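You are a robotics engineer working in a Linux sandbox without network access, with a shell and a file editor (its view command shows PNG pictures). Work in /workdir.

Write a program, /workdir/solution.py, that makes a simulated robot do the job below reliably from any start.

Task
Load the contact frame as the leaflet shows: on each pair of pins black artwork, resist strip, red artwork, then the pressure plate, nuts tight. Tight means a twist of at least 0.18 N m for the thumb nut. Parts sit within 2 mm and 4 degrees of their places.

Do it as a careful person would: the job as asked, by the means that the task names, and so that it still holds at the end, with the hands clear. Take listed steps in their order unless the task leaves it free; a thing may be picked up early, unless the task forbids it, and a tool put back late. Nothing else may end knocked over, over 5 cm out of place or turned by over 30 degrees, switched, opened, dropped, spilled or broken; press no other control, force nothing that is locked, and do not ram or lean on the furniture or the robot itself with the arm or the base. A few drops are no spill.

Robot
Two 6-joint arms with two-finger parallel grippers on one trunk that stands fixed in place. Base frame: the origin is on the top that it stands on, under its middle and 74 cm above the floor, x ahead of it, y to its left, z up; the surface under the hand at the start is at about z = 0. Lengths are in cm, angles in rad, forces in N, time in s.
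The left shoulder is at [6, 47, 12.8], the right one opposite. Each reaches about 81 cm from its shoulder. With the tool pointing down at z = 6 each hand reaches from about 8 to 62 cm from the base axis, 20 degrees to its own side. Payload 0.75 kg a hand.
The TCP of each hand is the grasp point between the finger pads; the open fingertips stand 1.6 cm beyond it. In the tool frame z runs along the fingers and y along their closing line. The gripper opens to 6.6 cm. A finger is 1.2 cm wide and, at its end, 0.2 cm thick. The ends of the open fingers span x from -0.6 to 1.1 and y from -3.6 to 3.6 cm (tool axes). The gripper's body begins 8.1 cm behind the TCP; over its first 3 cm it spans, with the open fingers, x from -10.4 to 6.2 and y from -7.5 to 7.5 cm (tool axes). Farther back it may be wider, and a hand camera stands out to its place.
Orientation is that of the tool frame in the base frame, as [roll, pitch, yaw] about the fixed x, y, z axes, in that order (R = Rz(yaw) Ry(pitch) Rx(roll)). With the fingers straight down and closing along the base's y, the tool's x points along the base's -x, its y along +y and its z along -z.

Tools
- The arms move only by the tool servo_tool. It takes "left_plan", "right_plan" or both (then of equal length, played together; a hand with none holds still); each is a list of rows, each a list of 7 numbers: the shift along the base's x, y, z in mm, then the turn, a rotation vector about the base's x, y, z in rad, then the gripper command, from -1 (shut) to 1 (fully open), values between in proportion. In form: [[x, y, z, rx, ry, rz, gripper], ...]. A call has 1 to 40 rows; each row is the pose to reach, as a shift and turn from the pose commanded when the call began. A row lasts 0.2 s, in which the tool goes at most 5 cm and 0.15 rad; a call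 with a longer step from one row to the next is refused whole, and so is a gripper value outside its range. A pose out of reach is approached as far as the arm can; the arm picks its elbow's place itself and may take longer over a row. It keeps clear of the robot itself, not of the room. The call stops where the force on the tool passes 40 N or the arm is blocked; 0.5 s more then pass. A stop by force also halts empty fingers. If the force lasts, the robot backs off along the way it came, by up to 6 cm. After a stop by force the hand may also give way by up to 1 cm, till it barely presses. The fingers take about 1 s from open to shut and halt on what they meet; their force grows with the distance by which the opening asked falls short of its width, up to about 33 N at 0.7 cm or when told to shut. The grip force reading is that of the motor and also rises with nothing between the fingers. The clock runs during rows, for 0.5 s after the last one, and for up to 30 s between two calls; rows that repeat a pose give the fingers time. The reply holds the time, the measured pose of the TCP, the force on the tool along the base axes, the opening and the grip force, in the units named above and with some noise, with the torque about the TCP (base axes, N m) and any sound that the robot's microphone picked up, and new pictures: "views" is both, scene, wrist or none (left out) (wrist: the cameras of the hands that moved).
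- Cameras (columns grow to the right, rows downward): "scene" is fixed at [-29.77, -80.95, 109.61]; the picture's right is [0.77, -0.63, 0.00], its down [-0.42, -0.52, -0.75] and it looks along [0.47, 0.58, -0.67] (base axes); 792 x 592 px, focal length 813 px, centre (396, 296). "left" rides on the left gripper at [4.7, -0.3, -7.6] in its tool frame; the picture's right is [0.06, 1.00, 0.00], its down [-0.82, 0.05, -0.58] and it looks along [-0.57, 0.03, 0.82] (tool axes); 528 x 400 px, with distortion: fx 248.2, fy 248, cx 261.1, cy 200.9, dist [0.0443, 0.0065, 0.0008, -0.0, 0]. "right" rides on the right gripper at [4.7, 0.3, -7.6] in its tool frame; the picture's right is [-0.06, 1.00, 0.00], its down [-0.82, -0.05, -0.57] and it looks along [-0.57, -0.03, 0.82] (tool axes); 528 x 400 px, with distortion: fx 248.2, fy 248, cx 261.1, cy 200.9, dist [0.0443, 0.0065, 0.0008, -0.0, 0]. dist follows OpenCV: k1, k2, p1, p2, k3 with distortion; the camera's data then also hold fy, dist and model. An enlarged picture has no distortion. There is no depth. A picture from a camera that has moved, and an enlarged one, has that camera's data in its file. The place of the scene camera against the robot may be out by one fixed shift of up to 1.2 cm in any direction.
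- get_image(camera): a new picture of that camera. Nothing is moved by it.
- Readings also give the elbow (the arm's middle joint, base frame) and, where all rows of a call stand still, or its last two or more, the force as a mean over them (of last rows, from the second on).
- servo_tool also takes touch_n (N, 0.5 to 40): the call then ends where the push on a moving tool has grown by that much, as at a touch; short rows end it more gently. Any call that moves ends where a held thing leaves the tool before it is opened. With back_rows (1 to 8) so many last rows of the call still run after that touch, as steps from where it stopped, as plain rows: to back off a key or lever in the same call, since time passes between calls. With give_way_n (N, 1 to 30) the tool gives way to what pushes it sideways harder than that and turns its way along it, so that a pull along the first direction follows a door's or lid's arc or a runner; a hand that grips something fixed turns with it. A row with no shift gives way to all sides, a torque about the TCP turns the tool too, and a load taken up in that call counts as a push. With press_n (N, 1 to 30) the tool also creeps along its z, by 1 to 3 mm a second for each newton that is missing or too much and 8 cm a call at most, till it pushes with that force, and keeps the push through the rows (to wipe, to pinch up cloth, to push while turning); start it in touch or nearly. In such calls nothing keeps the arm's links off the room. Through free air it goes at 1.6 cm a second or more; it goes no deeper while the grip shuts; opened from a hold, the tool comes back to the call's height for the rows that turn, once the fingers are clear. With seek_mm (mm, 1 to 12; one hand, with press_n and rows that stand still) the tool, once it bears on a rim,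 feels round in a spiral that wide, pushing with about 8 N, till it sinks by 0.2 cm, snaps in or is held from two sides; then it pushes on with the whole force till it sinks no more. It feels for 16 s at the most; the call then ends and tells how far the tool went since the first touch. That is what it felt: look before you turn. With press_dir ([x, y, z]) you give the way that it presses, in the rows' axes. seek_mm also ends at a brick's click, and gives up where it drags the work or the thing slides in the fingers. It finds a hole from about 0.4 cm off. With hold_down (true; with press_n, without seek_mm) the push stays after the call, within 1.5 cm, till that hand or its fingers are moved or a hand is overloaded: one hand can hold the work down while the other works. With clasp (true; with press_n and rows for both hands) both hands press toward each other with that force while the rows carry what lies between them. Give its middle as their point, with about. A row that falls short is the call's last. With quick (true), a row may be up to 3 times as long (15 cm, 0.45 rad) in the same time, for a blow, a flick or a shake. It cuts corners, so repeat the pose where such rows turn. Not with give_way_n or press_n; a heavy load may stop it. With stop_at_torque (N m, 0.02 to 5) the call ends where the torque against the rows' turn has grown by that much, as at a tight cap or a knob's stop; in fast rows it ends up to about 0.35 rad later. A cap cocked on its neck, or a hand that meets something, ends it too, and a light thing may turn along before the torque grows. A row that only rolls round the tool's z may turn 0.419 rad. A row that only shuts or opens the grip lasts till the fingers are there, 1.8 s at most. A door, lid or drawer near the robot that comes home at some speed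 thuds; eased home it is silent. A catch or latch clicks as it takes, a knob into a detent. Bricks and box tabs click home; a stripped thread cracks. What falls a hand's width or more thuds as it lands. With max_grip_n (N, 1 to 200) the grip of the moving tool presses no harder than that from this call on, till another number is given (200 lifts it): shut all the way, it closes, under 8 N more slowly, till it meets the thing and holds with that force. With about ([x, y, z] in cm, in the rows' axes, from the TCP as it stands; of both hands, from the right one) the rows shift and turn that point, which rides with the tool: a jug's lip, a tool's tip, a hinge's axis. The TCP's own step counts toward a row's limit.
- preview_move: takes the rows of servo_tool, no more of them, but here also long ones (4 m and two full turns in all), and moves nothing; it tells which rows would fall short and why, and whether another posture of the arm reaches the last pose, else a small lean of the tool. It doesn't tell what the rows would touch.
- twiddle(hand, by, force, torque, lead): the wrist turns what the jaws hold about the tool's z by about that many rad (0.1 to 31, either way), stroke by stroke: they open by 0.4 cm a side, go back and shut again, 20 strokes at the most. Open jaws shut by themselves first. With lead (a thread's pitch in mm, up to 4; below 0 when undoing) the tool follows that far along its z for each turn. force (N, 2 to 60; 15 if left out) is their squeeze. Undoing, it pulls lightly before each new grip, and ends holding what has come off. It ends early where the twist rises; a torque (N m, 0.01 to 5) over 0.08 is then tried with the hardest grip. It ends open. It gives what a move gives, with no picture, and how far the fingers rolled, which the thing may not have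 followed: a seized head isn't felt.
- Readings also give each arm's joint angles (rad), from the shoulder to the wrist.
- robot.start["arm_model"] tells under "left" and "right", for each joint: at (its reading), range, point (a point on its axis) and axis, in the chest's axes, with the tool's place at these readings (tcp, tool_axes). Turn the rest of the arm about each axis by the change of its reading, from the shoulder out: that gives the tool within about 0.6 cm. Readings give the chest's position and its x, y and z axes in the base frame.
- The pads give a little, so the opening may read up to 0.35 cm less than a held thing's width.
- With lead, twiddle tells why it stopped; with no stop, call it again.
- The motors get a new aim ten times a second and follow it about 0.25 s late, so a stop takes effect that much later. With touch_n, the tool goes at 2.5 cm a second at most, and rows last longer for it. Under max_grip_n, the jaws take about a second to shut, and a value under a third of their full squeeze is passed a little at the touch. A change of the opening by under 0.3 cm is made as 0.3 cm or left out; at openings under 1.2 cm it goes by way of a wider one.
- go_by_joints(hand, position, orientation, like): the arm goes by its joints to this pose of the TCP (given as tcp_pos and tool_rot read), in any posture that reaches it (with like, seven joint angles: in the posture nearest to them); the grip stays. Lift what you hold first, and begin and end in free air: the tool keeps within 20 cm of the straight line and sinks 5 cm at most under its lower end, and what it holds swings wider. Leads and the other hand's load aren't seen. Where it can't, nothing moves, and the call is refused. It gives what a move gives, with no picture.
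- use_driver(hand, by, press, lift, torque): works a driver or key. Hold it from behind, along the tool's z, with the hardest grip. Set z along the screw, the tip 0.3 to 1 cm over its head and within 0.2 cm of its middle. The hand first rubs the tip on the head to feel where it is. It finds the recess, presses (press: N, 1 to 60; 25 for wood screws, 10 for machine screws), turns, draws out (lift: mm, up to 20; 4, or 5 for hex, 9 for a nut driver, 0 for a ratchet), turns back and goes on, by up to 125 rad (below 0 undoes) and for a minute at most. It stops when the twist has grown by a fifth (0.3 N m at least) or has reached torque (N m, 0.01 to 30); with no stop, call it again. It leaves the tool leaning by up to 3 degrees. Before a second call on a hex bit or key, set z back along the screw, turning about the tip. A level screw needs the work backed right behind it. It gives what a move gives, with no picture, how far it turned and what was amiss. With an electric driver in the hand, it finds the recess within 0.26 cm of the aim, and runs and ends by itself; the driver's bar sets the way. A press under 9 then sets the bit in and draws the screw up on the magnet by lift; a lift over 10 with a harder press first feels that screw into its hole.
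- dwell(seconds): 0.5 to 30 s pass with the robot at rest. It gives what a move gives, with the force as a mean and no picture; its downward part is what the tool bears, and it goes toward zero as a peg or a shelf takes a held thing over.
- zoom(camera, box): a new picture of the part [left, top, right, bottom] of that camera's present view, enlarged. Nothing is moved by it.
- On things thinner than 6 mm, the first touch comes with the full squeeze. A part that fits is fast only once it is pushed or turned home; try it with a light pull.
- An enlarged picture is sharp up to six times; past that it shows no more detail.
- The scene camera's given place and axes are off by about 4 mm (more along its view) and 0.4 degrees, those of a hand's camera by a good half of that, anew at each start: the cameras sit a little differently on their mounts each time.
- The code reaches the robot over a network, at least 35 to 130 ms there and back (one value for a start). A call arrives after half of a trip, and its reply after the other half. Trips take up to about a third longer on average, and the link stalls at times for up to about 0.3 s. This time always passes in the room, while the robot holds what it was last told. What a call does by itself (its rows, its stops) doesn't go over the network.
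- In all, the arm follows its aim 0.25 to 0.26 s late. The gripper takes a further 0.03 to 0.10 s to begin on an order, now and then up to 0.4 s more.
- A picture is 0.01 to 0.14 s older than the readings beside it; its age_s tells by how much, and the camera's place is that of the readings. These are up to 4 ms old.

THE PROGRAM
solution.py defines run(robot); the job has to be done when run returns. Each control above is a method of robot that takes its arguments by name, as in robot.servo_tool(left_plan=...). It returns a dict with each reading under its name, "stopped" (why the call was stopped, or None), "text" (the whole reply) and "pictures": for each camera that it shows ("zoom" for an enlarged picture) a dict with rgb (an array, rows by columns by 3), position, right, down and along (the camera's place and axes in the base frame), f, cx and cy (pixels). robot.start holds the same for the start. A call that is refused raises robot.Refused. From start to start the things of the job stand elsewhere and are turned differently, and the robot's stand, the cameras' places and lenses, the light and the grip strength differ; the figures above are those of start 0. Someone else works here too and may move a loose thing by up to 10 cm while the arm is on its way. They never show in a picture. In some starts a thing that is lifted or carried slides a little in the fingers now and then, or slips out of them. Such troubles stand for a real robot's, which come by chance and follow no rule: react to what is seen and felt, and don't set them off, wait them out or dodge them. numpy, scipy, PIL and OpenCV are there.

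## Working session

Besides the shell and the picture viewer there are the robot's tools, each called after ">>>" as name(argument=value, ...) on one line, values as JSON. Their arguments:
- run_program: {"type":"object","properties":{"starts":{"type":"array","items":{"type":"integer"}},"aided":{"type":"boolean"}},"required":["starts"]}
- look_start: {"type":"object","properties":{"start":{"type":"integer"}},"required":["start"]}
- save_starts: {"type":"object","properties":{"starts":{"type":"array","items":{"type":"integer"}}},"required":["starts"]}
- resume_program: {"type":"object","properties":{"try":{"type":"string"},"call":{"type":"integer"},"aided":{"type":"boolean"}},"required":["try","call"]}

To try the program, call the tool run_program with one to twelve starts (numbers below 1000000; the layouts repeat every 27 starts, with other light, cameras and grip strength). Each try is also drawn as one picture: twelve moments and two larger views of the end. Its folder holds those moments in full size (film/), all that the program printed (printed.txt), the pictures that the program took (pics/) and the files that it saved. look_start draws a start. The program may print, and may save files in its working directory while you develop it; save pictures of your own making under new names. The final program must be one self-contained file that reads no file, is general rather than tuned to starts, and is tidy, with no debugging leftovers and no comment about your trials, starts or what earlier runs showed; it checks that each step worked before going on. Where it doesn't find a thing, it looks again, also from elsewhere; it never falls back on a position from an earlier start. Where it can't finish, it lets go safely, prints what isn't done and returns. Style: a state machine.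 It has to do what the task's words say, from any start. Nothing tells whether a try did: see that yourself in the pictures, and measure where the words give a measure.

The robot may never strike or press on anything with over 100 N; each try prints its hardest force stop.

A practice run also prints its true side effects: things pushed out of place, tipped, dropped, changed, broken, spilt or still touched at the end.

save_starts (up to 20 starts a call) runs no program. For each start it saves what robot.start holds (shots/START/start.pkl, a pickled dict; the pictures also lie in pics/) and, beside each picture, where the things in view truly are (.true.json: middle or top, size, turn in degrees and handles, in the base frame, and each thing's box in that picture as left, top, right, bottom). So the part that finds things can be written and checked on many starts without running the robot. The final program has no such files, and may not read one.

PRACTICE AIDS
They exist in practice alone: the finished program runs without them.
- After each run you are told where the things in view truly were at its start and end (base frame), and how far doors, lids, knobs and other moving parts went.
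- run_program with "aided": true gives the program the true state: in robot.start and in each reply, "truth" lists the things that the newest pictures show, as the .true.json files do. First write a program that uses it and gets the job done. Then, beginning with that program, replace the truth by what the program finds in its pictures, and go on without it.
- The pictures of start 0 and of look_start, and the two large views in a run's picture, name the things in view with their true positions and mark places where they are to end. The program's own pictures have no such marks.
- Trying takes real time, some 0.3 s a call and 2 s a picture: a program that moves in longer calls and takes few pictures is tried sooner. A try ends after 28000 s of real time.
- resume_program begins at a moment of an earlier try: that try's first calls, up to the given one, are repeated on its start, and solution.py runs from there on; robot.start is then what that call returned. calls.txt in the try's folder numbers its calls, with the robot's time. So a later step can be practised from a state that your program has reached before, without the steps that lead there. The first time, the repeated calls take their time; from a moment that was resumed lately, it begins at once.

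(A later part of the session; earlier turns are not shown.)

```bash
cd /workdir && cat src/10_geom.py src/30_shapes.py src/33_kinds.py
```

```text
import copy
from dataclasses import dataclass
from enum import Enum, auto
from itertools import chain, product

import cv2
import numpy as np
from scipy.spatial.transform import Rotation

# ---------------------------------------------------------------------------
# Geometry. Lengths are in cm, poses are 4 x 4 matrices.
# ---------------------------------------------------------------------------

X_AXIS, Y_AXIS, Z_AXIS = np.eye(3)
DEG = np.pi / 180


def unit(v):
    v = np.asarray(v, float)
    return v / np.maximum(np.linalg.norm(v, axis=-1, keepdims=True), 1e-12)


def norm(v):
    return float(np.linalg.norm(v))


def wrap(angle, period=2 * np.pi):
    return (angle + period / 2) % period - period / 2


def rot(vector):
    return cv2.Rodrigues(np.asarray(vector, float))[0]


def rot_vector(R):
    return Rotation.from_matrix(R).as_rotvec()


def pose(position=(0, 0, 0), R=None):
    T = np.eye(4)
    T[:3, 3] = position
    if R is not None:
        T[:3, :3] = R
    return T


def shift(x=0.0, y=0.0, z=0.0):
    return pose((x, y, z))


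def turn(axis, angle):
    return pose(R=rot(np.asarray(axis) * angle))


def flat_pose(x, y, z, yaw):
    return pose((x, y, z), rot(Z_AXIS * yaw))


def inv(T):
    return pose(-T[:3, :3].T @ T[:3, 3], T[:3, :3].T)


def apply(T, points):
    return np.asarray(points, float) @ T[:3, :3].T + T[:3, 3]


def yaw_of(T):
    return float(np.arctan2(T[1, 0], T[0, 0]))


def tilt_of(T):
    return float(np.arccos(np.clip(T[2, 2], -1, 1)))


def pose_gap(A, B):
    """Shift and rotation vector, in base axes, that lead from pose A to pose B."""
    return np.r_[B[:3, 3] - A[:3, 3], rot_vector(B[:3, :3] @ A[:3, :3].T)]


def moved(T, gap):
    return pose(T[:3, 3] + gap[:3], rot(gap[3:]) @ T[:3, :3])
# ---------------------------------------------------------------------------
# The things' shapes. Each has its origin in the middle of its underside.
# ---------------------------------------------------------------------------


def reverse(tone):
    return -np.asarray(tone)


class Pin:
    radius, length = 0.397, 3.4

    def __init__(self, sunk=0.0):
        self.sunk = sunk
        self.solids = [rod((0, 0), self.radius, (sunk, self.length - 0.12))]

    def edges(self, eye):
        top = circle((0, 0, self.length), 0.275, EITHER, count=12)
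        rim = circle((0, 0, self.length - 0.12), self.radius, EITHER, count=16)
        sides = rod_sides(eye, (0, 0), self.radius, (self.sunk + 0.1, self.length - 0.2), EITHER)
        return Edges.join([top, rim, sides])


class HeldPin(Pin):
    """A pin between the fingers, which shows both its ends."""

    def edges(self, eye):
        return Edges.join([circle((0, 0, 0.12), self.radius, EITHER, count=32),
                           circle((0, 0, self.length), 0.275, EITHER),
                           circle((0, 0, self.length - 0.12), self.radius, EITHER),
                           rod_sides(eye, (0, 0), self.radius, (0.15, 1.6), EITHER)])


class Holder:
    half, top = (7.8, 1.4), 1.4
    sockets = [(x, 0.0, 0.4) for x in (-6.0, -2.0, 2.0, 6.0)]
    solids = [block((0, 0), half, (0, top))]

    def edges(self, eye):
        return box_outline(eye, (0, 0), self.half, (0, self.top), DARK, silhouette=True)


class Frame:
    half, base, top, stud_top = (7.98, 11.98), 1.135, 2.4, 5.4
    beds, studs = (-5.0, 5.0), (-10.0, 10.0)
    sockets = [(x, y, 1.2) for y in (-5.0, 5.0) for x in (-5.6, 5.6)]
    body = ([block((0, 0), half, (0, base))] + [block((0, y), (6.9, 1.9), (1.2, 2.4)) for y in beds]
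            + [rod((0, y), 0.3, (1.2, 5.34)) for y in studs])

    def __init__(self, seats=()):
        self.seats = seats

    @property
    def solids(self):
        return self.body + [solid.placed(shift(*seat.at))
                            for seat in self.seats if seat.filled for solid in seat.shape.solids]

    def edges(self, eye):
        parts = [box_outline(eye, (0, 0), self.half, (0, self.base), BRIGHT, 0.4, 0.3)]
        for y in self.beds:
            stack = [seat for seat in self.seats if seat.filled and seat.at[:2] == (0, y)]
            parts.append(stack[-1].shape.outline(eye, 0.3).placed(shift(*stack[-1].at)) if stack
                         else box_outline(eye, (0, y), (6.9, 1.9), (0, self.top), BRIGHT))
        parts += [rod_sides(eye, (0, y), 0.3, (1.5, 5.3), EITHER, 0.5) for y in self.studs]
        for seat in self.seats[:len(self.sockets)]:
            parts.append(seat.shape.edges(eye - seat.at).placed(shift(*seat.at)) if seat.filled
                         else circle((*seat.at[:2], self.top), 0.4, DARK))
        return Edges.join(parts)


class Strip:
    """An artwork or a resist strip; its length lies along x."""
    half, holes = (6.75, 2.5), (-5.6, 5.6)

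    def __init__(self, tone, thickness, face, hole):
        self.tone, self.top, self.face, self.hole = tone, thickness, face, hole
        self.solids = [block((0, 0), self.half, (0, thickness))]

    def outline(self, eye, weight=1.0):
        return box_outline(eye, (0, 0), self.face, (0, self.top), self.tone, weight)

    def edges(self, eye):
        parts = [self.outline(eye)]
        parts += [circle((x, 0, self.top), self.hole, reverse(self.tone)) for x in self.holes]
        return Edges.join(parts)


class Berth:
    """The stretch of the two rails on which one strip lies."""
    top = 1.4
    solids = [block((x, 0), (0.55, 4.0), (0, 1.4)) for x in (-3.6, 3.6)]


class Plate:
    """The pressure plate; its length lies along y and its handle along x."""
    half, top, handle_top = (4.2, 11.8), 0.8, 3.4
    solids = ([block((0, y), (4.2, half), (0, 0.8)) for y, half in ((-9.9, 1.9), (0, 2.0), (9.9, 1.9))]
              + [block((x, 0), (0.35, 11.8), (0, 0.8)) for x in (-3.85, 3.85)]
              + [block((0, 0), (2.5, 0.7), (top, handle_top))])

    def edges(self, eye):
        parts = [box_outline(eye, (0, 0), self.half, (0, self.top), DARK, silhouette=True)]
        parts += [box_outline(eye, (0, y), (3.5, 3.0), (self.top, 0), reverse(DARK), silhouette=True)
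                  for y in (-5.0, 5.0)]
        return Edges.join(parts)


class Nut:
    radius, top, pitch, ribs = 1.28, 1.6, 0.1, 24
    solids = [rod((0, 0), radius, (0, top - 0.05))]

    def edges(self, eye):
        return Edges.join([circle((0, 0, self.top), 1.26, EITHER, count=48),
                           circle((0, 0, self.top), 0.335, DARK)])


class Leaflet:
    """The board that leans back along x, with its origin in the middle of its lower edge."""
    face = shift(z=0.3) @ turn(Y_AXIS, 30 * DEG)
    solids = [block((0.3, 0), (0.3, 21.0), (0, 29.7)).placed(face)]

    def edges(self, eye):
        parts = [line((0, -21, 0), (0, 21, 0), Z_AXIS, BRIGHT, step=0.5)]
        parts += [line((0, y, 0), (0, y, 5), -y * Y_AXIS / 21, BRIGHT, step=0.25) for y in (-21, 21)]
        return Edges.join(parts).placed(self.face)
# ---------------------------------------------------------------------------
# The kinds of thing, how each is found and taken, and where it goes on the frame
# ---------------------------------------------------------------------------

TWO_WAYS = (0.0, np.pi)
ANY_WAY = tuple(np.arange(24) * np.pi / 12)
FULL_OPENING = 6.6


@dataclass(eq=False)
class Kind:
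    name: str
    shape: object
    size: float                 # from its middle to its farthest edge
    colour: tuple = None
    levels: tuple = ()          # heights above the bench at which its edges are sought
    swing: float = np.pi / 2    # how far it is turned either way in that search
    match: float = 0.5          # the least share of its edges that a find must match
    support: float = 0.78       # the least share that must be confirmed once it is fitted
    rests: tuple = (0.0,)       # heights at which it may lie, the likeliest first
    play: tuple = (1, 1, 1, 0.06, 0.06, 0.3)    # how far off it may be at a first look
    height: float = 0.0
    marks: tuple = ((0, 0, 0),)     # the points that have to meet their holes, pins or studs
    turns: tuple = TWO_WAYS     # turns about its upright that leave it the same
    holds: tuple = ()           # ways to take it, best first: cm off its middle, degrees of lean
    tilts: tuple = (0,)         # degrees by which the hand may also lean sideways on it
    tips: float = 0.0           # height on the part to which the fingertips go
    width: float = 0.0          # what the fingers close on
    opening: float = FULL_OPENING
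    force: float = 200.0

    @property
    def round(self):
        return self.turns is ANY_WAY


def strip_kind(name, colour, shape, support):
    return Kind(name, shape, 7.2, colour, levels=(1.0,), support=support, rests=(Berth.top, 0.0), height=shape.top,
                marks=tuple((x, 0, 0) for x in shape.holes), tips=-0.4, width=5.0, force=15.0,
                holds=((2, 20), (2, 30), (-2, 20), (-2, 30), (-5.2, 30), (-5.2, 36)), tilts=(0, -8, 8))


BLACK = strip_kind("black artwork", DARK, Strip(DARK, 0.3, (6.7, 2.45), 0.55), 0.78)
RESIST = strip_kind("resist strip", BRIGHT, Strip(EITHER, 0.2, (6.75, 2.5), 0.45), 0.88)
RED_FILM = strip_kind("red artwork", RED, Strip(RED, 0.3, (6.7, 2.45), 0.55), 0.78)
PIN = Kind("register pin", Pin(1.0), Pin.radius, BRIGHT, rests=(Holder.sockets[0][2],),
           play=(1, 1, 0.05, 0.005, 0.005, 0.001), height=Pin.length, turns=ANY_WAY,
           holds=((0, 12), (0, 22), (0, 0), (0, 32)), tips=1.6, width=0.8, opening=2.8)
PLATE = Kind("pressure plate", Plate(), 12.5, DARK, levels=(0.0, Plate.top), height=Plate.handle_top,
             marks=tuple((0, y, 0) for y in Frame.studs),
             holds=((0, 15), (0, 25), (0, 0)), tips=1.3, width=1.4, opening=4.0)
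NUT = Kind("thumb nut", Nut(), Nut.radius, BRIGHT, levels=(Nut.top,), swing=0.0, match=0.72,
           play=(1, 1, 1, 0.02, 0.02, 0.001), height=Nut.top, turns=ANY_WAY,
           holds=((0.1, 0), (0.1, 15), (0.1, 28), (0.1, -20), (0.1, -35)), tips=0.5, width=2.55, opening=4.8, force=20.0)
FRAME = Kind("contact frame", Frame(), 14.4, BRIGHT, levels=(Frame.base, Frame.top), support=0.7)
HOLDER = Kind("pin holder", Holder(), 7.9, DARK, levels=(0.0, Holder.top), match=0.7)
LEAFLET = Kind("leaflet", Leaflet(), 21.0, BRIGHT, levels=(0.3,), swing=0.5, match=0.6, support=0.85,
               play=(1, 3, 0.1, 0.01, 0.01, 0.3))
BERTH = Kind("strip rack", Berth(), 5.0)


@dataclass(eq=False)
class Thing:
    kind: Kind
    T: np.ndarray
    shape: object = None
    spread: float = 0.0     # how uncertain its place was when it was found

    def __post_init__(self):
        self.shape = self.shape or self.kind.shape

    @property
    def at(self):
        return self.T[:3, 3]

    @property
    def solids(self):
        return [solid.placed(self.T) for solid in self.shape.solids]


@dataclass(eq=False)
class Seat:
    """A part's place in the frame's axes."""
    kind: Kind
    at: tuple
    entry: float    # how far above that place it first meets its hole, pins or studs
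    let_go: float   # how far above that place the fingers open
    tried: bool = False     # whether a part has been let go over it
    filled: bool = False
    twist: float = 0.0  # what a nut on it has been felt to withstand, in N m

    def __post_init__(self):
        self.shape = Pin(self.entry) if self.kind is PIN else self.kind.shape


def seats_in_order():
    pin_top, level = Frame.sockets[0][2] + Pin.length, Frame.top
    seats = [Seat(PIN, at, Frame.top - at[2], 0.15) for at in Frame.sockets]
    for kind in (BLACK, RESIST, RED_FILM):
        seats += [Seat(kind, (0, y, level), pin_top - level, 0.7) for y in Frame.beds]
        level += kind.height
    seats.append(Seat(PLATE, (0, 0, level), Frame.stud_top - level, 0.0))
    level += Plate.top
    return seats + [Seat(NUT, (0, y, level), Frame.stud_top - level, 0.6) for y in Frame.studs]
```

```bash
cd /workdir && cat src/35_search.py src/50_bench.py; cat trace.py devlib.py
```

```text
# ---------------------------------------------------------------------------
# Searching a picture for a shape that may lie anywhere on the bench
# ---------------------------------------------------------------------------


def colour_of(view, shape, T):
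    """Whether the picture is dark, red or bright just inside a shape's outline."""
    edges = seen_edges(shape, inv(T)[:3, 3])
    edges = edges.only((edges.tone == edges.tone[0]).all(1) & (np.abs(edges.along[:, 2]) < 0.1))
    edges = edges.only(project_edges(view, edges, T)[2])
    if len(edges.at) == 0:
        return None
    pixels = view.pixels(apply(T, edges.at + 0.45 * edges.inward))
    red, green, blue = np.median(view.sample(pixels[None])[0], axis=0)
    if red < 0.75 * np.percentile(view.rgb[::4, ::4, 0], 90):
        return DARK if green < 0.4 * red else None
    if green < 0.55 * red and blue > 0.6 * green:
        return RED
    return BRIGHT if green > 0.44 * red else None


def at_rest(kind, camera, fit):
    """The pose that a fit gives, laid flat along the line of sight where that agrees with it."""
    T, eye = camera @ fit.T, camera[:3, 3]
    top = apply(T, (0, 0, kind.height))
    doubt = norm(top - eye) if kind.holds else np.inf
    for rest in kind.rests:
        if abs(T[2, 3] - rest) < 0.03 * doubt and tilt_of(T) < 0.004 * doubt:
            top = eye + (top - eye) * (eye[2] - rest - kind.height) / (eye[2] - top[2])
            return flat_pose(*top[:2], rest, yaw_of(T))
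    return T


class Overhead:
    """A part of the bench as one view shows it, redrawn from straight above.

    With askew, parts are also sought that have fallen onto other things.
    """
    STEP, WAYS = 0.2, 24
    RISE = 2.6
    TUMBLES = [shift(z=z) @ pose(R=rot(np.array(tilt) * DEG)) for z in (0.0, RISE / 2, RISE)
               for tilt in ((0, 0, 0), (20, 0, 0), (-20, 0, 0), (0, 14, 0), (0, -14, 0))]

    def __init__(self, view, camera, middle, half, askew=False):
        self.view, self.camera, self.askew = view, camera, askew
        spans = [np.arange(centre - half, centre + half, self.STEP) for centre in middle[:2]]
        self.grid = np.stack(np.meshgrid(*spans), -1)
        self.levels = {}

    def level(self, height):
        """Colour slopes along x and y of what lies at this height, and where the view shows it."""
        if height not in self.levels:
            points = apply(inv(self.camera), np.insert(self.grid, 2, height, axis=2))
            pixels = self.view.pixels(points)
            image = self.view.sample(pixels)
            slopes = [cv2.Sobel(image, cv2.CV_32F, dx, 1 - dx) / 8 for dx in (1, 0)]
            self.levels[height] = slopes, self.view.shows(pixels) & (points[..., 2] > 1)
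        return self.levels[height]

    def edge_map(self, heights, tone, way):
        """From 0 to 1: is there such an edge nearby, with its inside toward this way?"""
        angle, maps = way * 2 * np.pi / self.WAYS, []
        cos, sin = np.float32(np.cos(angle)), np.float32(np.sin(angle))
        for height in heights:
            (dx, dy), shown = self.level(height)
            across, along = dx * cos + dy * sin, dy * cos - dx * sin
            if any(tone):
                across, along = across @ np.float32(tone), np.abs(along @ np.float32(tone))
            else:
                across, along = (np.sqrt((v * v) @ np.ones(3, np.float32)) for v in (across, along))
            strength = np.maximum(across - 1.5 * along, 0)
            maps.append(np.where(shown, strength / (strength + 2 + 0.5 * along), np.float32(0.25)))
        return cv2.dilate(np.max(maps, axis=0), np.ones((2, 2), np.uint8))

    def matches(self, like):
        """The poses at which the level edges of a thing like this match best."""
        kind, edges = like.kind, seen_edges(like.shape, 1000 * Z_AXIS)
        level = np.flatnonzero(np.abs(edges.along[:, 2]) < 0.1)
        edges = edges.only(level[::max(1, len(level) // 60)])
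        heights, match = kind.levels, kind.match
        if self.askew and kind.holds:
            heights, match = heights + (heights[-1] + self.RISE,), 0.8 * match
        pad, (rows, columns) = int(kind.size / self.STEP) + 2, self.grid.shape[:2]
        best, best_yaw, maps = np.zeros((rows, columns), np.float32), np.zeros((rows, columns)), {}
        for yaw in yaw_of(like.T) + np.linspace(-kind.swing, kind.swing, int(5 * kind.swing * kind.size) + 1):
            turned, score = edges.placed(turn(Z_AXIS, yaw)), np.zeros_like(best)
            ways = np.arctan2(turned.inward[:, 1], turned.inward[:, 0]) * self.WAYS / (2 * np.pi)
            cells = np.rint(turned.at[:, :2] / self.STEP).astype(int) + pad
            for (x, y), tone, way in zip(cells, edges.tone, np.rint(ways).astype(int) % self.WAYS):
                key = (tuple(tone), way)
                if key not in maps:
                    maps[key] = np.pad(self.edge_map(heights, *key), pad, constant_values=0.25)
                score += maps[key][y:y + rows, x:x + columns]
            best_yaw[score > best] = yaw
            best = np.maximum(best, score)
        for _ in range(8):
            row, column = np.unravel_index(best.argmax(), best.shape)
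            if best[row, column] > match * len(edges.at):
                yield flat_pose(*self.grid[row, column], np.mean(kind.rests), best_yaw[row, column])
            cv2.circle(best, (int(column), int(row)), int(2.0 / self.STEP), 0, -1)

    def find(self, like, shown=0.72):
        """The fits of the things like this one that the view shows, the best first."""
        kind, reach = like.kind, max(0.6, 0.25 * like.kind.size - 3)
        starts = self.TUMBLES if self.askew and kind.holds else []
        starts = starts[::5] if kind.round else starts
        fits = [best_fit([self.view], like.shape, inv(self.camera) @ T, kind.play, reach, starts)
                for T in self.matches(like)]
        fits = sorted((fit for fit in fits if fit.support > kind.support and fit.shown > shown / 2),
                      key=lambda fit: -fit.support)

        def stands_alone(k):
            sight = unit(fits[k].T[:3, 3])
            return all(norm(np.cross(other.T[:3, 3], sight)) > 0.5 * kind.size + 1 for other in fits[:k])

        return [fit for k, fit in enumerate(fits) if fit.shown > shown and fit.spread < 0.5 and stands_alone(k)
                and kind.colour in (None, colour_of(self.view, like.shape, fit.T))]

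    def things(self, kind):
        """All things of a kind that the view shows. Pins are sought in the sockets of their holder."""
        if kind is not PIN:
            return [Thing(kind, at_rest(kind, self.camera, fit), spread=fit.spread)
                    for fit in self.find(Thing(kind, np.eye(4)))]
        found = []
        for holder in self.things(HOLDER):
            pins = [Thing(PIN, holder.T @ shift(*at), spread=holder.spread) for at in Holder.sockets]
            fits = [fit_shape([self.view], pin.shape, inv(self.camera) @ pin.T, 0.15 * np.array(PIN.play), 0.3)
                    for pin in pins]
            pins = [pin for pin, fit in zip(pins, fits)
                    if fit.confirms(0.7, 0.6) and colour_of(self.view, pin.shape, fit.T) is BRIGHT]
            found += [holder] + pins if pins else []
        return found
# ---------------------------------------------------------------------------
# What is known about the bench
# ---------------------------------------------------------------------------


def hand_outline(opening):
    """Points on the fingers and on the gripper's body, in tool axes."""
    fingers = [(x, side * (opening / 2 + out), z) for side in (-1, 1)
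               for z, out, xs in ((1.62, 0.3, (-0.3, 1.0)), (0.3, 0.8, (-0.5, 1.3)),
                                  (-1.0, 1.4, (-0.7, 1.7)), (-4.0, 2.7, (-1.2, 2.6))) for x in xs]
    body = [(x, side * y, z) for side in (-1, 1)
            for x, y, z in ((2.5, 7.5, -8.1), (-2.5, 7.5, -8.1), (2.5, 4, -8.1), (-2.5, 4, -8.1), (6.2, 2.3, -7.6),
                            (-6.5, 2.5, -8.1), (-10.4, 2.5, -8.1), (-10.4, 0, -8.1), (-10.4, 2.5, -13))]
    return np.array(fingers), np.array(body)


class Bench:
    """The frame with its seats, and the things round it."""
    ROBOT = ([rod((0, 0), 5.5, (0, 7)), rod((0, 0), 2.5, (0, 60))]
             + [rod((6, y), radius, (0, top)) for y in (-47, 47) for radius, top in ((9, 1), (6, 9))])

    def __init__(self):
        self.seats = seats_in_order()
        self.frame = Thing(FRAME, np.eye(4), Frame(self.seats))
        self.things = []

    def seated(self, seat):
        """The seat's part as it is meant to sit."""
        return Thing(seat.kind, self.frame.T @ shift(*seat.at), seat.shape)

    def loose(self, kind):
        """The known things of a kind, the nearest to the frame first."""
        things = [thing for thing in self.things if thing.kind is kind]
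        return sorted(things, key=lambda thing: norm(thing.at - self.frame.at))

    def lacking(self):
        """The kinds of which fewer are known than the empty seats call for."""
        needs = [LEAFLET] + [seat.kind for seat in self.seats if not seat.filled]
        return [kind for kind in dict.fromkeys(needs) if len(self.loose(kind)) < needs.count(kind)]

    def is_mistaken(self, thing):
        """Whether a find is really a part already seated, a bare bed, the holder or a picture on the leaflet."""
        if thing.kind is BLACK and any(norm((holder.at - thing.at)[:2]) < 3 for holder in self.loose(HOLDER)):
            return True
        reach = 0.25 * thing.kind.size + 1.2
        for seat in self.seats:
            lookalike = seat.kind is thing.kind if seat.filled else (seat.kind, thing.kind) == (BLACK, RESIST)
            if lookalike and norm((self.seated(seat).at - thing.at)[:2]) < reach:
                return True
        places = [apply(inv(leaflet.T), thing.at) for leaflet in self.loose(LEAFLET)]
        return thing.kind is not LEAFLET and any(x > 0 and abs(y) < 21 + x / 2 for x, y, _ in places)

    def note(self, thing):
        """Keeps a find, unless the same thing has been seen better before."""
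        twins = [other for other in self.loose(thing.kind)
                 if norm((other.at - thing.at)[:2]) < 0.5 * thing.kind.size + 1.5]
        if all(thing.spread <= twin.spread for twin in twins):
            self.things = [other for other in self.things + [thing] if other not in twins and not self.is_mistaken(other)]

    def forget(self, thing):
        self.things = [other for other in self.things if other is not thing]

    def gaps(self, points, but=None):
        """How far each point is from the nearest known thing."""
        solids = [solid for thing in self.things + [self.frame] if thing is not but for solid in thing.solids]
        return np.min([solid.distance(points) for solid in solids + self.ROBOT], axis=0)

    def crowding(self, T, opening, but=None):
        """A cost that grows as a hand at T comes near to things; infinite where it would hit one."""
        fingers, body = (apply(T, points) for points in hand_outline(opening))
        gaps = self.gaps(np.vstack([fingers, body]), but)
        finger_gap, body_gap = gaps[:len(fingers)].min(), min(gaps[len(fingers):].min(), body[:, 2].min())
        if finger_gap < -0.3 or body_gap < 1.0:
            return np.inf
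        return 2 * max(0, 1 - finger_gap / 0.8) ** 2 + 4 * max(0, 1 - body_gap / 3) ** 2

    def free_places(self, kind, near):
        """Where a part could be laid: a strip on an empty berth, else any part on bare bench, the nearest first."""
        outline = kind.shape.edges(1000 * Z_AXIS).at[::4] * (1, 1, 0)
        if Berth.top in kind.rests:
            for berth in self.loose(BERTH):
                if all(thing.kind is BERTH or norm((thing.at - berth.at)[:2]) > 6.5 for thing in self.things):
                    yield shift(z=Berth.top) @ berth.T
        spots = [self.frame.at[:2] + offset for offset in product(range(-16, 21, 2), range(-32, 33, 2))]
        for spot, yaw in product(sorted(spots, key=lambda spot: norm(spot - near[:2])),
                                 (0.0,) if kind.round else (np.pi / 2, 0.0)):
            T = flat_pose(*spot, 0.0, yaw)
            points = apply(T, outline)
            if points[:, 0].min() > 14 and self.gaps(points + 0.4 * Z_AXIS).min() > 2.5:
                yield T
# ---- tracing (development only)
LOG=open('log.txt','w',buffering=1); CALLS=[0]; DBG={'fits':True}
def log(*a): print('[%d]'%CALLS[0],*a,file=LOG)
class Counting:
    def __init__(s,r): s.r=r; s.start=r.start; s.Refused=r.Refused; s.t=0
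    def __getattr__(s,n):
        f=getattr(s.r,n)
        def g(**k):
            CALLS[0]+=1; r=f(**k); s.t=r.get('t',s.t)
            if 'left_wrist_torque' in r: s.tq=r['left_wrist_torque'][2]
            if 'truth' in r: s.truth=r['truth']
            if n in('servo_tool','dwell'):
                x=[l for l in extra(r) if not l.startswith(('servo_tool','dwell'))]
                if r['stopped'] or any(w in r['text'] for w in('sound','thud','click','crack','reach','short')): log('REPLY',r['stopped'],[l for l in x if not l.startswith('stopped')])
            if n=='preview_move' and 'every row is in reach' not in r['text']: log('   preview',r['text'][:DBG.get('n',260)].replace('\n',' | '))
            return r
        return g
_fit=fit_shape; INSEARCH=[0]
_best=best_fit
def best_fit(views,shape,T,freedom,reach,starts,**k):
    r=_best(views,shape,T,freedom,reach,starts,**k)
    if not INSEARCH[0]:
        im=draw(views[-1],shape,r.T); cv2.putText(im,'%d s%.2f v%.2f'%(CALLS[0],r.support,r.shown),(330,18),0,.55,(255,255,255),1,cv2.LINE_AA); save(im,type(shape).__name__)
        log('   fit d%03d'%NSAVE[0],type(shape).__name__,'s%.2f v%.2f d%.0f'%(r.support,r.shown,norm(T[:3,3])),show(inv(T)@r.T))
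    return r
def wrapm(cls,name,fmt=None,search=False):
    f=getattr(cls,name)
    def g(s,*a,**k):
        INSEARCH[0]+=search
        try: r=f(s,*a,**k)
        except Exception as e:
            if fmt: log('  ',name,'RAISED',e)
            raise
        finally: INSEARCH[0]-=search
        if fmt:
            t=fmt(s,a,r)
            if t: log('  ',name,t)
        return r
    setattr(cls,name,g)
def th(t): return '%s(%.1f,%.1f,%.2f|%.0f)'%(t.kind.name,*t.at,yaw_of(t.T)/DEG)
def hl(T): z=T[:3,2]; return 'tips%s head%.0f lean%.0f'%(apply(T,FINGERTIP).round(1),wrap(yaw_of(T)+np.pi)/DEG,np.arcsin(T[2,0])/DEG)
wrapm(Overhead,'find',None,True); wrapm(Overhead,'things',lambda s,a,r:' '.join(th(t) for t in r),True)
wrapm(Hand,'first_allowed',lambda s,a,r:a[0] and '%s n%d '%(s.side,len(a[0]))+('None' if r is None else 'k%d cost%.1f %s'%([c is r for c in a[0]].index(True),r.cost,hl(r.T))))
wrapm(Arm,'set_fingers',lambda s,a,r:'%s -> %s tips%s'%(a,r,apply(s.tool,FINGERTIP)))
wrapm(Arm,'dip',lambda s,a,r:'%.2f mark%s'%(a[0],apply(inv(s.bench.frame.T)@s.tool,apply(s.load.T,s.load.kind.marks)).round(2).tolist()))
wrapm(Arm,'settle',lambda s,a,r:'miss %.2f %.2f'%s.miss(*a[:2]))
wrapm(Arm,'roll',lambda s,a,r:a[0]!=STROKE and '%.2f q6 %.2f tw %.2f open %.2f %s'%(a[0],s.q[5],s.twist,s.opening,apply(s.tool,NUT_IN_HAND)))
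def tyaw(s):
    t=[t for t in getattr(s.robot,'truth',[]) if t['name']=='thumb nut' and norm((np.array(t['centre'])-s.tool[:3,3])[:2])<4]
    return t and t[0]['yaw']
wrapm(Hand,'knurl',lambda s,a,r:'%.1f truth %s'%(r/DEG,tyaw(s)),True); wrapm(Hand,'tighten',lambda s,a,r:str(r))
wrapm(Hand,'sight',lambda s,a,r:('nut at %s'%(s.camera@r.T)[:3,3]) if a[0].kind is NUT else None)
_col=colour_of
def colour_of(view,shape,T):
    r=_col(view,shape,T)
    if r is None and isinstance(shape,(Nut,Leaflet,Frame)): log('   no colour',type(shape).__name__,T[:3,3])
    return r
for st in State:
    if st is not State.DONE:
        def mk(n):
            f=getattr(Job,n)
            def g(s):
                if n!='next_step': log(n.upper(),'t=%.0f'%s.robot.t,s.hand.side,(s.seat.kind.name,s.seat.at) if s.seat else '',th(s.part) if s.part else '')
                if n=='recover': log('TROUBLE',s.trouble)
                return f(s)
            setattr(Job,n,g)
        mk(st.name.lower())
wrapm(Hand,'sees_seated',lambda s,a,r:'' if r else 'NO')
def run(robot):
    t0=time.process_time(); j=Job(Counting(robot)); j.run(); print('cpu %.0f'%(time.process_time()-t0),[round(s.twist,2) for s in j.bench.seats[-2:]])
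_col2=colour_of
def colour_of(view,shape,T):
    r=_col2(view,shape,T)
    if isinstance(shape,Pin):
        c=view.sample(view.pixels(apply(T,[(0,0,3.4)]))[None])[0,0]; log('   pin colour',r is BRIGHT,c.round(),np.percentile(view.rgb[::4,::4,0],90),'d%.0f'%norm(T[:3,3]))
    return r
_settle=Arm.settle; _go=Arm.go; INSET=[]
def settle_(s,T,*a,**k):
    INSET.append([])
    try: return _settle(s,T,*a,**k)
    finally:
        L=INSET.pop()
        if len(L)>3 or sys.exc_info()[0]:
            for l in L: log('      go',l)
def go_(s,T,touching=False):
    _go(s,T,touching)
    if INSET: INSET[-1].append('%s dq%s lead%s q%s'%((apply(s.tool,FINGERTIP)-apply(T,FINGERTIP)).round(2),((s.q-s.posture(T))*1e3).round(1),((s.command-s.q)*1e3).round(1),s.q.round(2)))
Arm.settle=settle_; Arm.go=go_
# ---- development helpers (not in the final program)
import pickle, time, sys
np.set_printoptions(suppress=True,linewidth=200,precision=2)
def draw(view,shape,T,im=None,col=(0,255,0),k=1):
    if im is None:
        im=view.rgb[:,:,::-1].copy(); im[...,0]=np.where(view.free>0,im[...,0],90)
        im=cv2.resize(im,None,fx=k,fy=k,interpolation=cv2.INTER_CUBIC)
    e=seen_edges(shape,inv(T)[:3,3]); px,n,sh=project_edges(view,e,T)
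    for u in px[sh]: cv2.circle(im,tuple(np.rint(((u+.5)*k-.5)*16).astype(int)),10,col,-1,cv2.LINE_AA,4)
    return im
NSAVE=[0]
def save(im,tag):
    NSAVE[0]+=1; cv2.imwrite(f'd{NSAVE[0]:03d}_{tag}.jpg',im,[cv2.IMWRITE_JPEG_QUALITY,88])
def show(T): return '%s %s'%(T[:3,3],rot_vector(T[:3,:3])/DEG)
def extra(r): return [l for l in r['text'].split('\n') if l and not l.startswith(('left_','right_','chest','t:','left joints allow','right joints allow','truth'))]
```

```bash
cd /workdir && cat src/20_edges.py; grep -n "TROUBLE\|DRAW_HOLDER\|REPLY" runs/056_start*/log.txt | cut -c1-220
```

```text
# ---------------------------------------------------------------------------
# Pictures, and fitting a part's edges to them
# ---------------------------------------------------------------------------

# How (red, green, blue) change from outside an edge to inside it, under the safelight.
BRIGHT, DARK, RED, EITHER = (0.4, 0.9, 0.15), (-0.7, -0.7, 0.0), (0.25, -0.62, 0.75), (0.0, 0.0, 0.0)


class View:
    """One picture with its lens. Points are given in the camera's own axes."""

    def __init__(self, picture):
        self.rgb = picture["rgb"]
        self.size = np.array(self.rgb.shape[1::-1])
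        axes = np.c_[picture["right"], picture["down"], picture["along"]]
        self.read_pose = pose(picture["position"], Rotation.from_matrix(axes).as_matrix())
        self.f = np.array([picture["f"], picture.get("fy", picture["f"])], float)
        self.centre = np.array([picture["cx"], picture["cy"]], float) - 0.5
        self.dist = np.array(picture.get("dist", np.zeros(5)), float)
        self.free = np.ones(self.rgb.shape[:2], np.uint8)
        self.blockers = []
        self.smoothed = {}

    def pixels(self, points):
        xy = points[..., :2] / np.maximum(points[..., 2:], 0.05)
        if self.dist.any():
            k1, k2, p1, p2, k3 = self.dist
            x, y = xy[..., 0], xy[..., 1]
            r2 = np.minimum(x * x + y * y, 4.0)
            gain = 1 + r2 * (k1 + r2 * (k2 + r2 * k3))
            xy = np.stack([x * gain + 2 * p1 * x * y + p2 * (r2 + 2 * x * x),
                           y * gain + p1 * (r2 + 2 * y * y) + 2 * p2 * x * y], -1)
        return xy * self.f + self.centre

    def shows(self, pixels, margin=3):
        inside = np.all((pixels >= margin) & (pixels <= self.size - 1 - margin), -1)
        at = np.clip(np.rint(pixels), 0, self.size - 1).astype(int)
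        return inside & (self.free[at[..., 1], at[..., 0]] > 0)

    def sample(self, pixels, blur=0.8):
        """The smoothed colours at these pixels."""
        if blur not in self.smoothed:
            self.smoothed[blur] = cv2.GaussianBlur(self.rgb.astype(np.float32), (0, 0), blur)
        grid = pixels.reshape(-1, pixels.shape[-2], 2).astype(np.float32)
        values = cv2.remap(self.smoothed[blur], grid, None, cv2.INTER_LINEAR,
                           borderMode=cv2.BORDER_REPLICATE)
        return values.reshape(*pixels.shape[:-1], 3)


@dataclass
class Edges:
    """Points on edges, with the edge's direction, the way to its inside, and its look."""
    at: np.ndarray
    along: np.ndarray
    inward: np.ndarray
    tone: np.ndarray
    weight: np.ndarray

    @staticmethod
    def make(at, along, inward, tone, weight):
        def each(v):
            return np.broadcast_to(np.asarray(v, float), (len(at), np.shape(v)[-1]))
        return Edges(at, each(along), each(inward), each(tone), np.full(len(at), float(weight)))

    @staticmethod
    def join(parts):
        return Edges(*(np.concatenate(column) for column in zip(*(p.columns() for p in parts))))

    def columns(self):
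        return self.at, self.along, self.inward, self.tone, self.weight

    def only(self, keep):
        return Edges(*(column[keep] for column in self.columns()))

    def placed(self, T):
        R = T[:3, :3].T
        return Edges(apply(T, self.at), self.along @ R, self.inward @ R, self.tone, self.weight)


def line(a, b, inward, tone, weight=1.0, step=0.2, trim=0.1):
    a, b = np.asarray(a, float), np.asarray(b, float)
    length = norm(b - a)
    s = np.linspace(trim, length - trim, max(2, int(length / step)))
    return Edges.make(a + np.outer(s, unit(b - a)), unit(b - a), inward, tone, weight)


def circle(centre, radius, tone, weight=1.0, count=24):
    angle = (np.arange(count) + 0.5) * 2 * np.pi / count
    out = np.c_[np.cos(angle), np.sin(angle), np.zeros(count)]
    return Edges.make(np.asarray(centre) + radius * out, np.cross(Z_AXIS, out), -out, tone, weight)


def box_outline(eye, centre, half, z_range, tone, weight=1.0, step=0.2, silhouette=False):
    """A block's top edges; with silhouette, the lower edge of each side that faces the eye."""
    centre, parts = np.array([*centre, 0.0]), []
    for k, axis, other in ((0, X_AXIS, Y_AXIS), (1, Y_AXIS, X_AXIS)):
        for out in (axis, -axis):
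            middle = centre + out * half[k]
            facing = (eye - middle) @ out > 0
            middle = middle + Z_AXIS * z_range[0 if facing and silhouette else 1]
            parts.append(line(middle - other * half[1 - k], middle + other * half[1 - k],
                              -out, tone, weight, step))
    return Edges.join(parts)


def rod_sides(eye, foot, radius, z_range, tone, weight=1.0, step=0.1):
    """The two outlines of an upright cylinder."""
    foot = np.array([*foot, 0.0])
    to_eye = (eye - foot) * (1, 1, 0)
    cos = min(radius / max(norm(to_eye), 1e-6), 1.0)
    parts = []
    for side in (-1, 1):
        out = rot(Z_AXIS * side * np.arccos(cos)) @ unit(to_eye)
        a, b = (foot + out * radius + Z_AXIS * z for z in z_range)
        parts.append(line(a, b, -out, tone, weight, step, trim=0.05))
    edges = Edges.join(parts)
    return edges.only(np.full(len(edges.at), cos < 0.4))


@dataclass
class Solid:
    """A block or an upright rod, which hides what lies behind it and is in the hand's way."""
    T: np.ndarray
    half: tuple
    round: bool = False

    def placed(self, T):
        return Solid(T @ self.T, self.half, self.round)

    def distance(self, points):
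        local = np.abs(apply(inv(self.T), points))
        if self.round:
            local[:, 0], local[:, 1] = np.hypot(local[:, 0], local[:, 1]), 0
        beyond = local - self.half
        return np.linalg.norm(np.maximum(beyond, 0), axis=1) + np.minimum(beyond.max(1), 0)

    def hides(self, eye, points, margin):
        back = inv(self.T)
        start = apply(back, eye)
        ray = apply(back, points) - start
        ray[np.abs(ray) < 1e-9] = 1e-9
        half = np.asarray(self.half) + margin
        ends = (np.stack([-half, half])[:, None] - start) / ray
        enter, leave = ends.min(0).max(1), ends.max(0).min(1)
        if self.round:
            a, b = (ray[:, :2] ** 2).sum(1), ray[:, :2] @ start[:2]
            root = b * b - a * (start[:2] @ start[:2] - half[0] ** 2)
            spread = np.sqrt(np.maximum(root, 0))
            enter = np.maximum(enter, (-b - spread) / a)
            leave = np.where(root > 0, np.minimum(leave, (-b + spread) / a), -1)
        return (enter < leave) & (leave > 0) & (enter < 1)


def block(centre, half, z_range, round=False):
    low, high = z_range
    return Solid(shift(*centre, (low + high) / 2), (*half, (high - low) / 2), round)


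def rod(centre, radius, z_range):
    return block(centre, (radius, radius), z_range, round=True)


def in_sight(eye, points, solids, margin):
    return ~np.any([np.zeros(len(points))] + [solid.hides(eye, points, margin) for solid in solids], 0)


def seen_edges(shape, eye):
    """The edges of a shape that it does not itself hide from eye (in its own axes)."""
    edges = shape.edges(eye)
    return edges.only(in_sight(eye, edges.at, shape.solids, -0.02))


def project_edges(view, edges, T):
    """Pixel and inward pixel normal of each edge point, and whether the picture shows it."""
    placed = edges.placed(T)
    pixels = view.pixels(placed.at)
    tangent = unit(view.pixels(placed.at + 0.01 * placed.along) - pixels)
    normal = np.c_[-tangent[:, 1], tangent[:, 0]]
    inward = view.pixels(placed.at + 0.01 * placed.inward) - pixels
    normal *= np.where((normal * inward).sum(1) < 0, -1, 1)[:, None]
    clear = in_sight(np.zeros(3), placed.at, view.blockers, 0.12)
    return pixels, normal, clear & view.shows(pixels) & (placed.at[:, 2] > 1)


def edge_strength(view, pixels, normal, tone, offsets, blur):
    """The step in colour, of the expected kind, at each offset along each normal."""
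    tangent = np.c_[-normal[:, 1], normal[:, 0]]
    spacing = offsets[1] - offsets[0]
    steps = np.r_[offsets - spacing / 2, offsets[-1] + spacing / 2]
    track = pixels[:, None] + normal[:, None] * steps[:, None]
    values = sum(view.sample(track + tangent[:, None] * k * blur, blur) for k in (-2, 0, 2)) / 3
    slope = np.diff(values, axis=1) / spacing * blur
    strength = np.where(tone.any(1)[:, None], np.maximum((slope * tone[:, None]).sum(2), 0),
                        np.linalg.norm(slope, axis=2))
    return strength * view.shows(track[:, 1:], 1)


def edge_candidates(view, pixels, normal, tone, reach):
    """Offsets and credibility of the three clearest edges along each normal."""
    blur = 0.8 if reach <= 5 else 1.3 if reach <= 14 else 2.2
    spacing = 1.0 if reach <= 14 else 2.0
    offsets = np.arange(-reach - spacing, reach + 1.5 * spacing, spacing)
    strength = edge_strength(view, pixels, normal, tone, offsets, blur)
    before, here, after = strength[:, :-2], strength[:, 1:-1], strength[:, 2:]
    peak = np.where((here > before) & (here >= after), here, 0)
    fine = 0.5 * (before - after) / np.minimum(before - 2 * here + after, -1e-6)
    best = np.argsort(-peak, axis=1)[:, :3]
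    where = np.take_along_axis(offsets[1:-1] + spacing * np.clip(fine, -0.5, 0.5), best, 1)
    peak = np.take_along_axis(peak, best, 1)
    credit = peak ** 2 / (peak ** 2 + 2.5 ** 2) * np.sqrt(peak / np.maximum(peak[:, :1], 1e-6))
    return where, credit


@dataclass
class Fit:
    T: np.ndarray           # the shape's pose in camera axes
    shown: float            # share of its edges that lie in the pictures
    support: float          # share of those that the pictures confirm
    covariance: np.ndarray  # of shift and turn, in the shape's own axes

    def confirms(self, shown, support=0.7):
        return self.shown > shown and self.support > support

    @property
    def spread(self):
        """How uncertain the shape's place is, across the line of sight."""
        across = np.cross(np.eye(3), unit(inv(self.T)[:3, 3]))
        return float(np.sqrt(np.trace(across @ self.covariance[:3, :3] @ across.T)))


def fit_shape(views, shape, T, freedom, reach):
    """Moves a shape, from pose T in camera axes, onto its edges in views from one camera place.

    freedom gives the expected deviation along and about the shape's own axes,
    reach how far edges are sought at first (cm, at the shape).
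    """
    anchor, prior = T, np.diag(1 / np.asarray(freedom, float) ** 2)
    for reach in np.geomspace(reach, 0.07, round(1.6 * np.log(reach / 0.07)) + 1):
        edges, found = seen_edges(shape, inv(T)[:3, 3]), []
        for view in views:
            pixels, normal, shown = project_edges(view, edges, T)
            if shown.sum() < 3:
                continue
            part = edges.only(shown)
            scale = view.f[0] / np.median(apply(T, part.at)[:, 2])
            width = max(2.0, np.ceil(reach * scale))
            offsets, credit = edge_candidates(view, pixels[shown], normal[shown], part.tone, width)
            base = (pixels[shown] * normal[shown]).sum(1)
            noise = 0.35 + 0.004 * scale
            found.append((view, part, normal[shown], base[:, None] + offsets, credit, width, noise))
        if not found:
            return Fit(T, 0.0, 0.0, np.linalg.inv(prior))
        for narrowing in (0.6, 0.45, 0.33, 0.25, 0.2):
            off = inv(anchor) @ T
            information = prior.copy()
            pull = -prior @ np.r_[off[:3, 3], rot_vector(off[:3, :3])]
            support, count = 0.0, 0
            for view, part, normal, targets, credit, width, noise in found:
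                points = apply(T, part.at)
                miss = targets - (view.pixels(points) * normal).sum(1)[:, None]
                sigma = max(width * narrowing, 1.6 * noise)
                share = credit * np.exp(-0.5 * (miss / sigma) ** 2)
                share /= share.sum(1, keepdims=True) + 0.15
                nf = normal * view.f / points[:, 2:]
                slope = np.c_[nf, -(nf * points[:, :2]).sum(1) / points[:, 2]] @ T[:3, :3]
                J = np.c_[slope, np.cross(part.at, slope)]
                weight = part.weight / max(sigma, 2.5 * noise) ** 2
                information += (J * (share.sum(1) * weight)[:, None]).T @ J
                pull += J.T @ ((share * miss).sum(1) * weight)
                support += (credit * (np.abs(miss) < 3 * noise)).max(1) @ part.weight
                count += part.weight.sum()
            step = np.linalg.solve(information, pull)
            T = T @ pose(step[:3], rot(step[3:]))
    return Fit(T, count / edges.weight.sum() / len(views), support / count, np.linalg.inv(information))


def best_fit(views, shape, T, freedom, reach, starts, sure=0.8):
    """The fit from pose T or, where that is doubtful, a clearly better one from other starts (own axes)."""
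    fit = fit_shape(views, shape, T, freedom, reach)
    if fit.support > sure:
        return fit
    others = [fit_shape(views, shape, T @ start, freedom, reach) for start in starts]
    better = [other for other in others if other.support > fit.support + 0.05 and other.shown > 0.6 * fit.shown]
    return max(better, key=lambda other: other.support, default=fit)
runs/056_start25/log.txt:110:[146] DRAW_HOLDER t=155 left ('register pin', (-5.6, -5.0, 1.2)) register pin(14.5,36.6,0.40|55)
runs/056_start25/log.txt:577:[879] REPLY stopped in row 27 (left hand): the torque grew by the amount asked; the commanded pose is now the measured one []
runs/056_start29/log.txt:282:[457] TROUBLE the red artwork is not seen at [47.  -9.1  1.4]
runs/056_start29/log.txt:518:[809] REPLY stopped in row 27 (left hand): the torque grew by the amount asked; the commanded pose is now the measured one []
runs/056_start33/log.txt:346:[545] TROUBLE the pressure plate is not seen at [47.9 20.   0. ]
runs/056_start33/log.txt:598:[893] REPLY stopped in row 21 (left hand): the torque grew by the amount asked; the commanded pose is now the measured one []
runs/056_start33/log.txt:648:[953] REPLY stopped in row 40 (left hand): the torque grew by the amount asked; the commanded pose is now the measured one []
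runs/056_start37/log.txt:487:[743] REPLY stopped in row 29 (left hand): the torque grew by the amount asked; the commanded pose is now the measured one []
runs/056_start41/log.txt:502:[761] REPLY stopped in row 28 (left hand): the torque grew by the amount asked; the commanded pose is now the measured one []
runs/056_start44/log.txt:296:[458] REPLY stopped in row 11 (left hand): the held thing left the tool; the commanded pose is now the measured one []
runs/056_start44/log.txt:299:[458] TROUBLE the left hand stopped: stopped in row 11 (left hand): the held thing left the tool; the commanded pose is now the measured one
runs/056_start44/log.txt:318:[476] TROUBLE the red artwork is not in its place
runs/056_start44/log.txt:332:[492] TROUBLE the left hand is held off [33.1 27.6  3.3]
runs/056_start44/log.txt:362:[536] TROUBLE the red artwork has left the fingers
runs/056_start44/log.txt:567:[826] REPLY stopped in row 18 (left hand): the torque grew by the amount asked; the commanded pose is now the measured one []
runs/056_start44/log.txt:612:[880] REPLY stopped in row 20 (left hand): the torque grew by the amount asked; the commanded pose is now the measured one []
runs/056_start45/log.txt:469:[723] REPLY stopped in row 16 (left hand): the torque grew by the amount asked; the commanded pose is now the measured one []
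runs/056_start52/log.txt:144:[236] DRAW_HOLDER t=316 left ('register pin', (-5.6, -5.0, 1.2)) register pin(13.3,36.8,0.40|55)
runs/056_start52/log.txt:627:[986] REPLY stopped in row 19 (left hand): the torque grew by the amount asked; the commanded pose is now the measured one []
runs/056_start52/log.txt:680:[1049] REPLY stopped in row 40 (left hand): the torque grew by the amount asked; the commanded pose is now the measured one []
```

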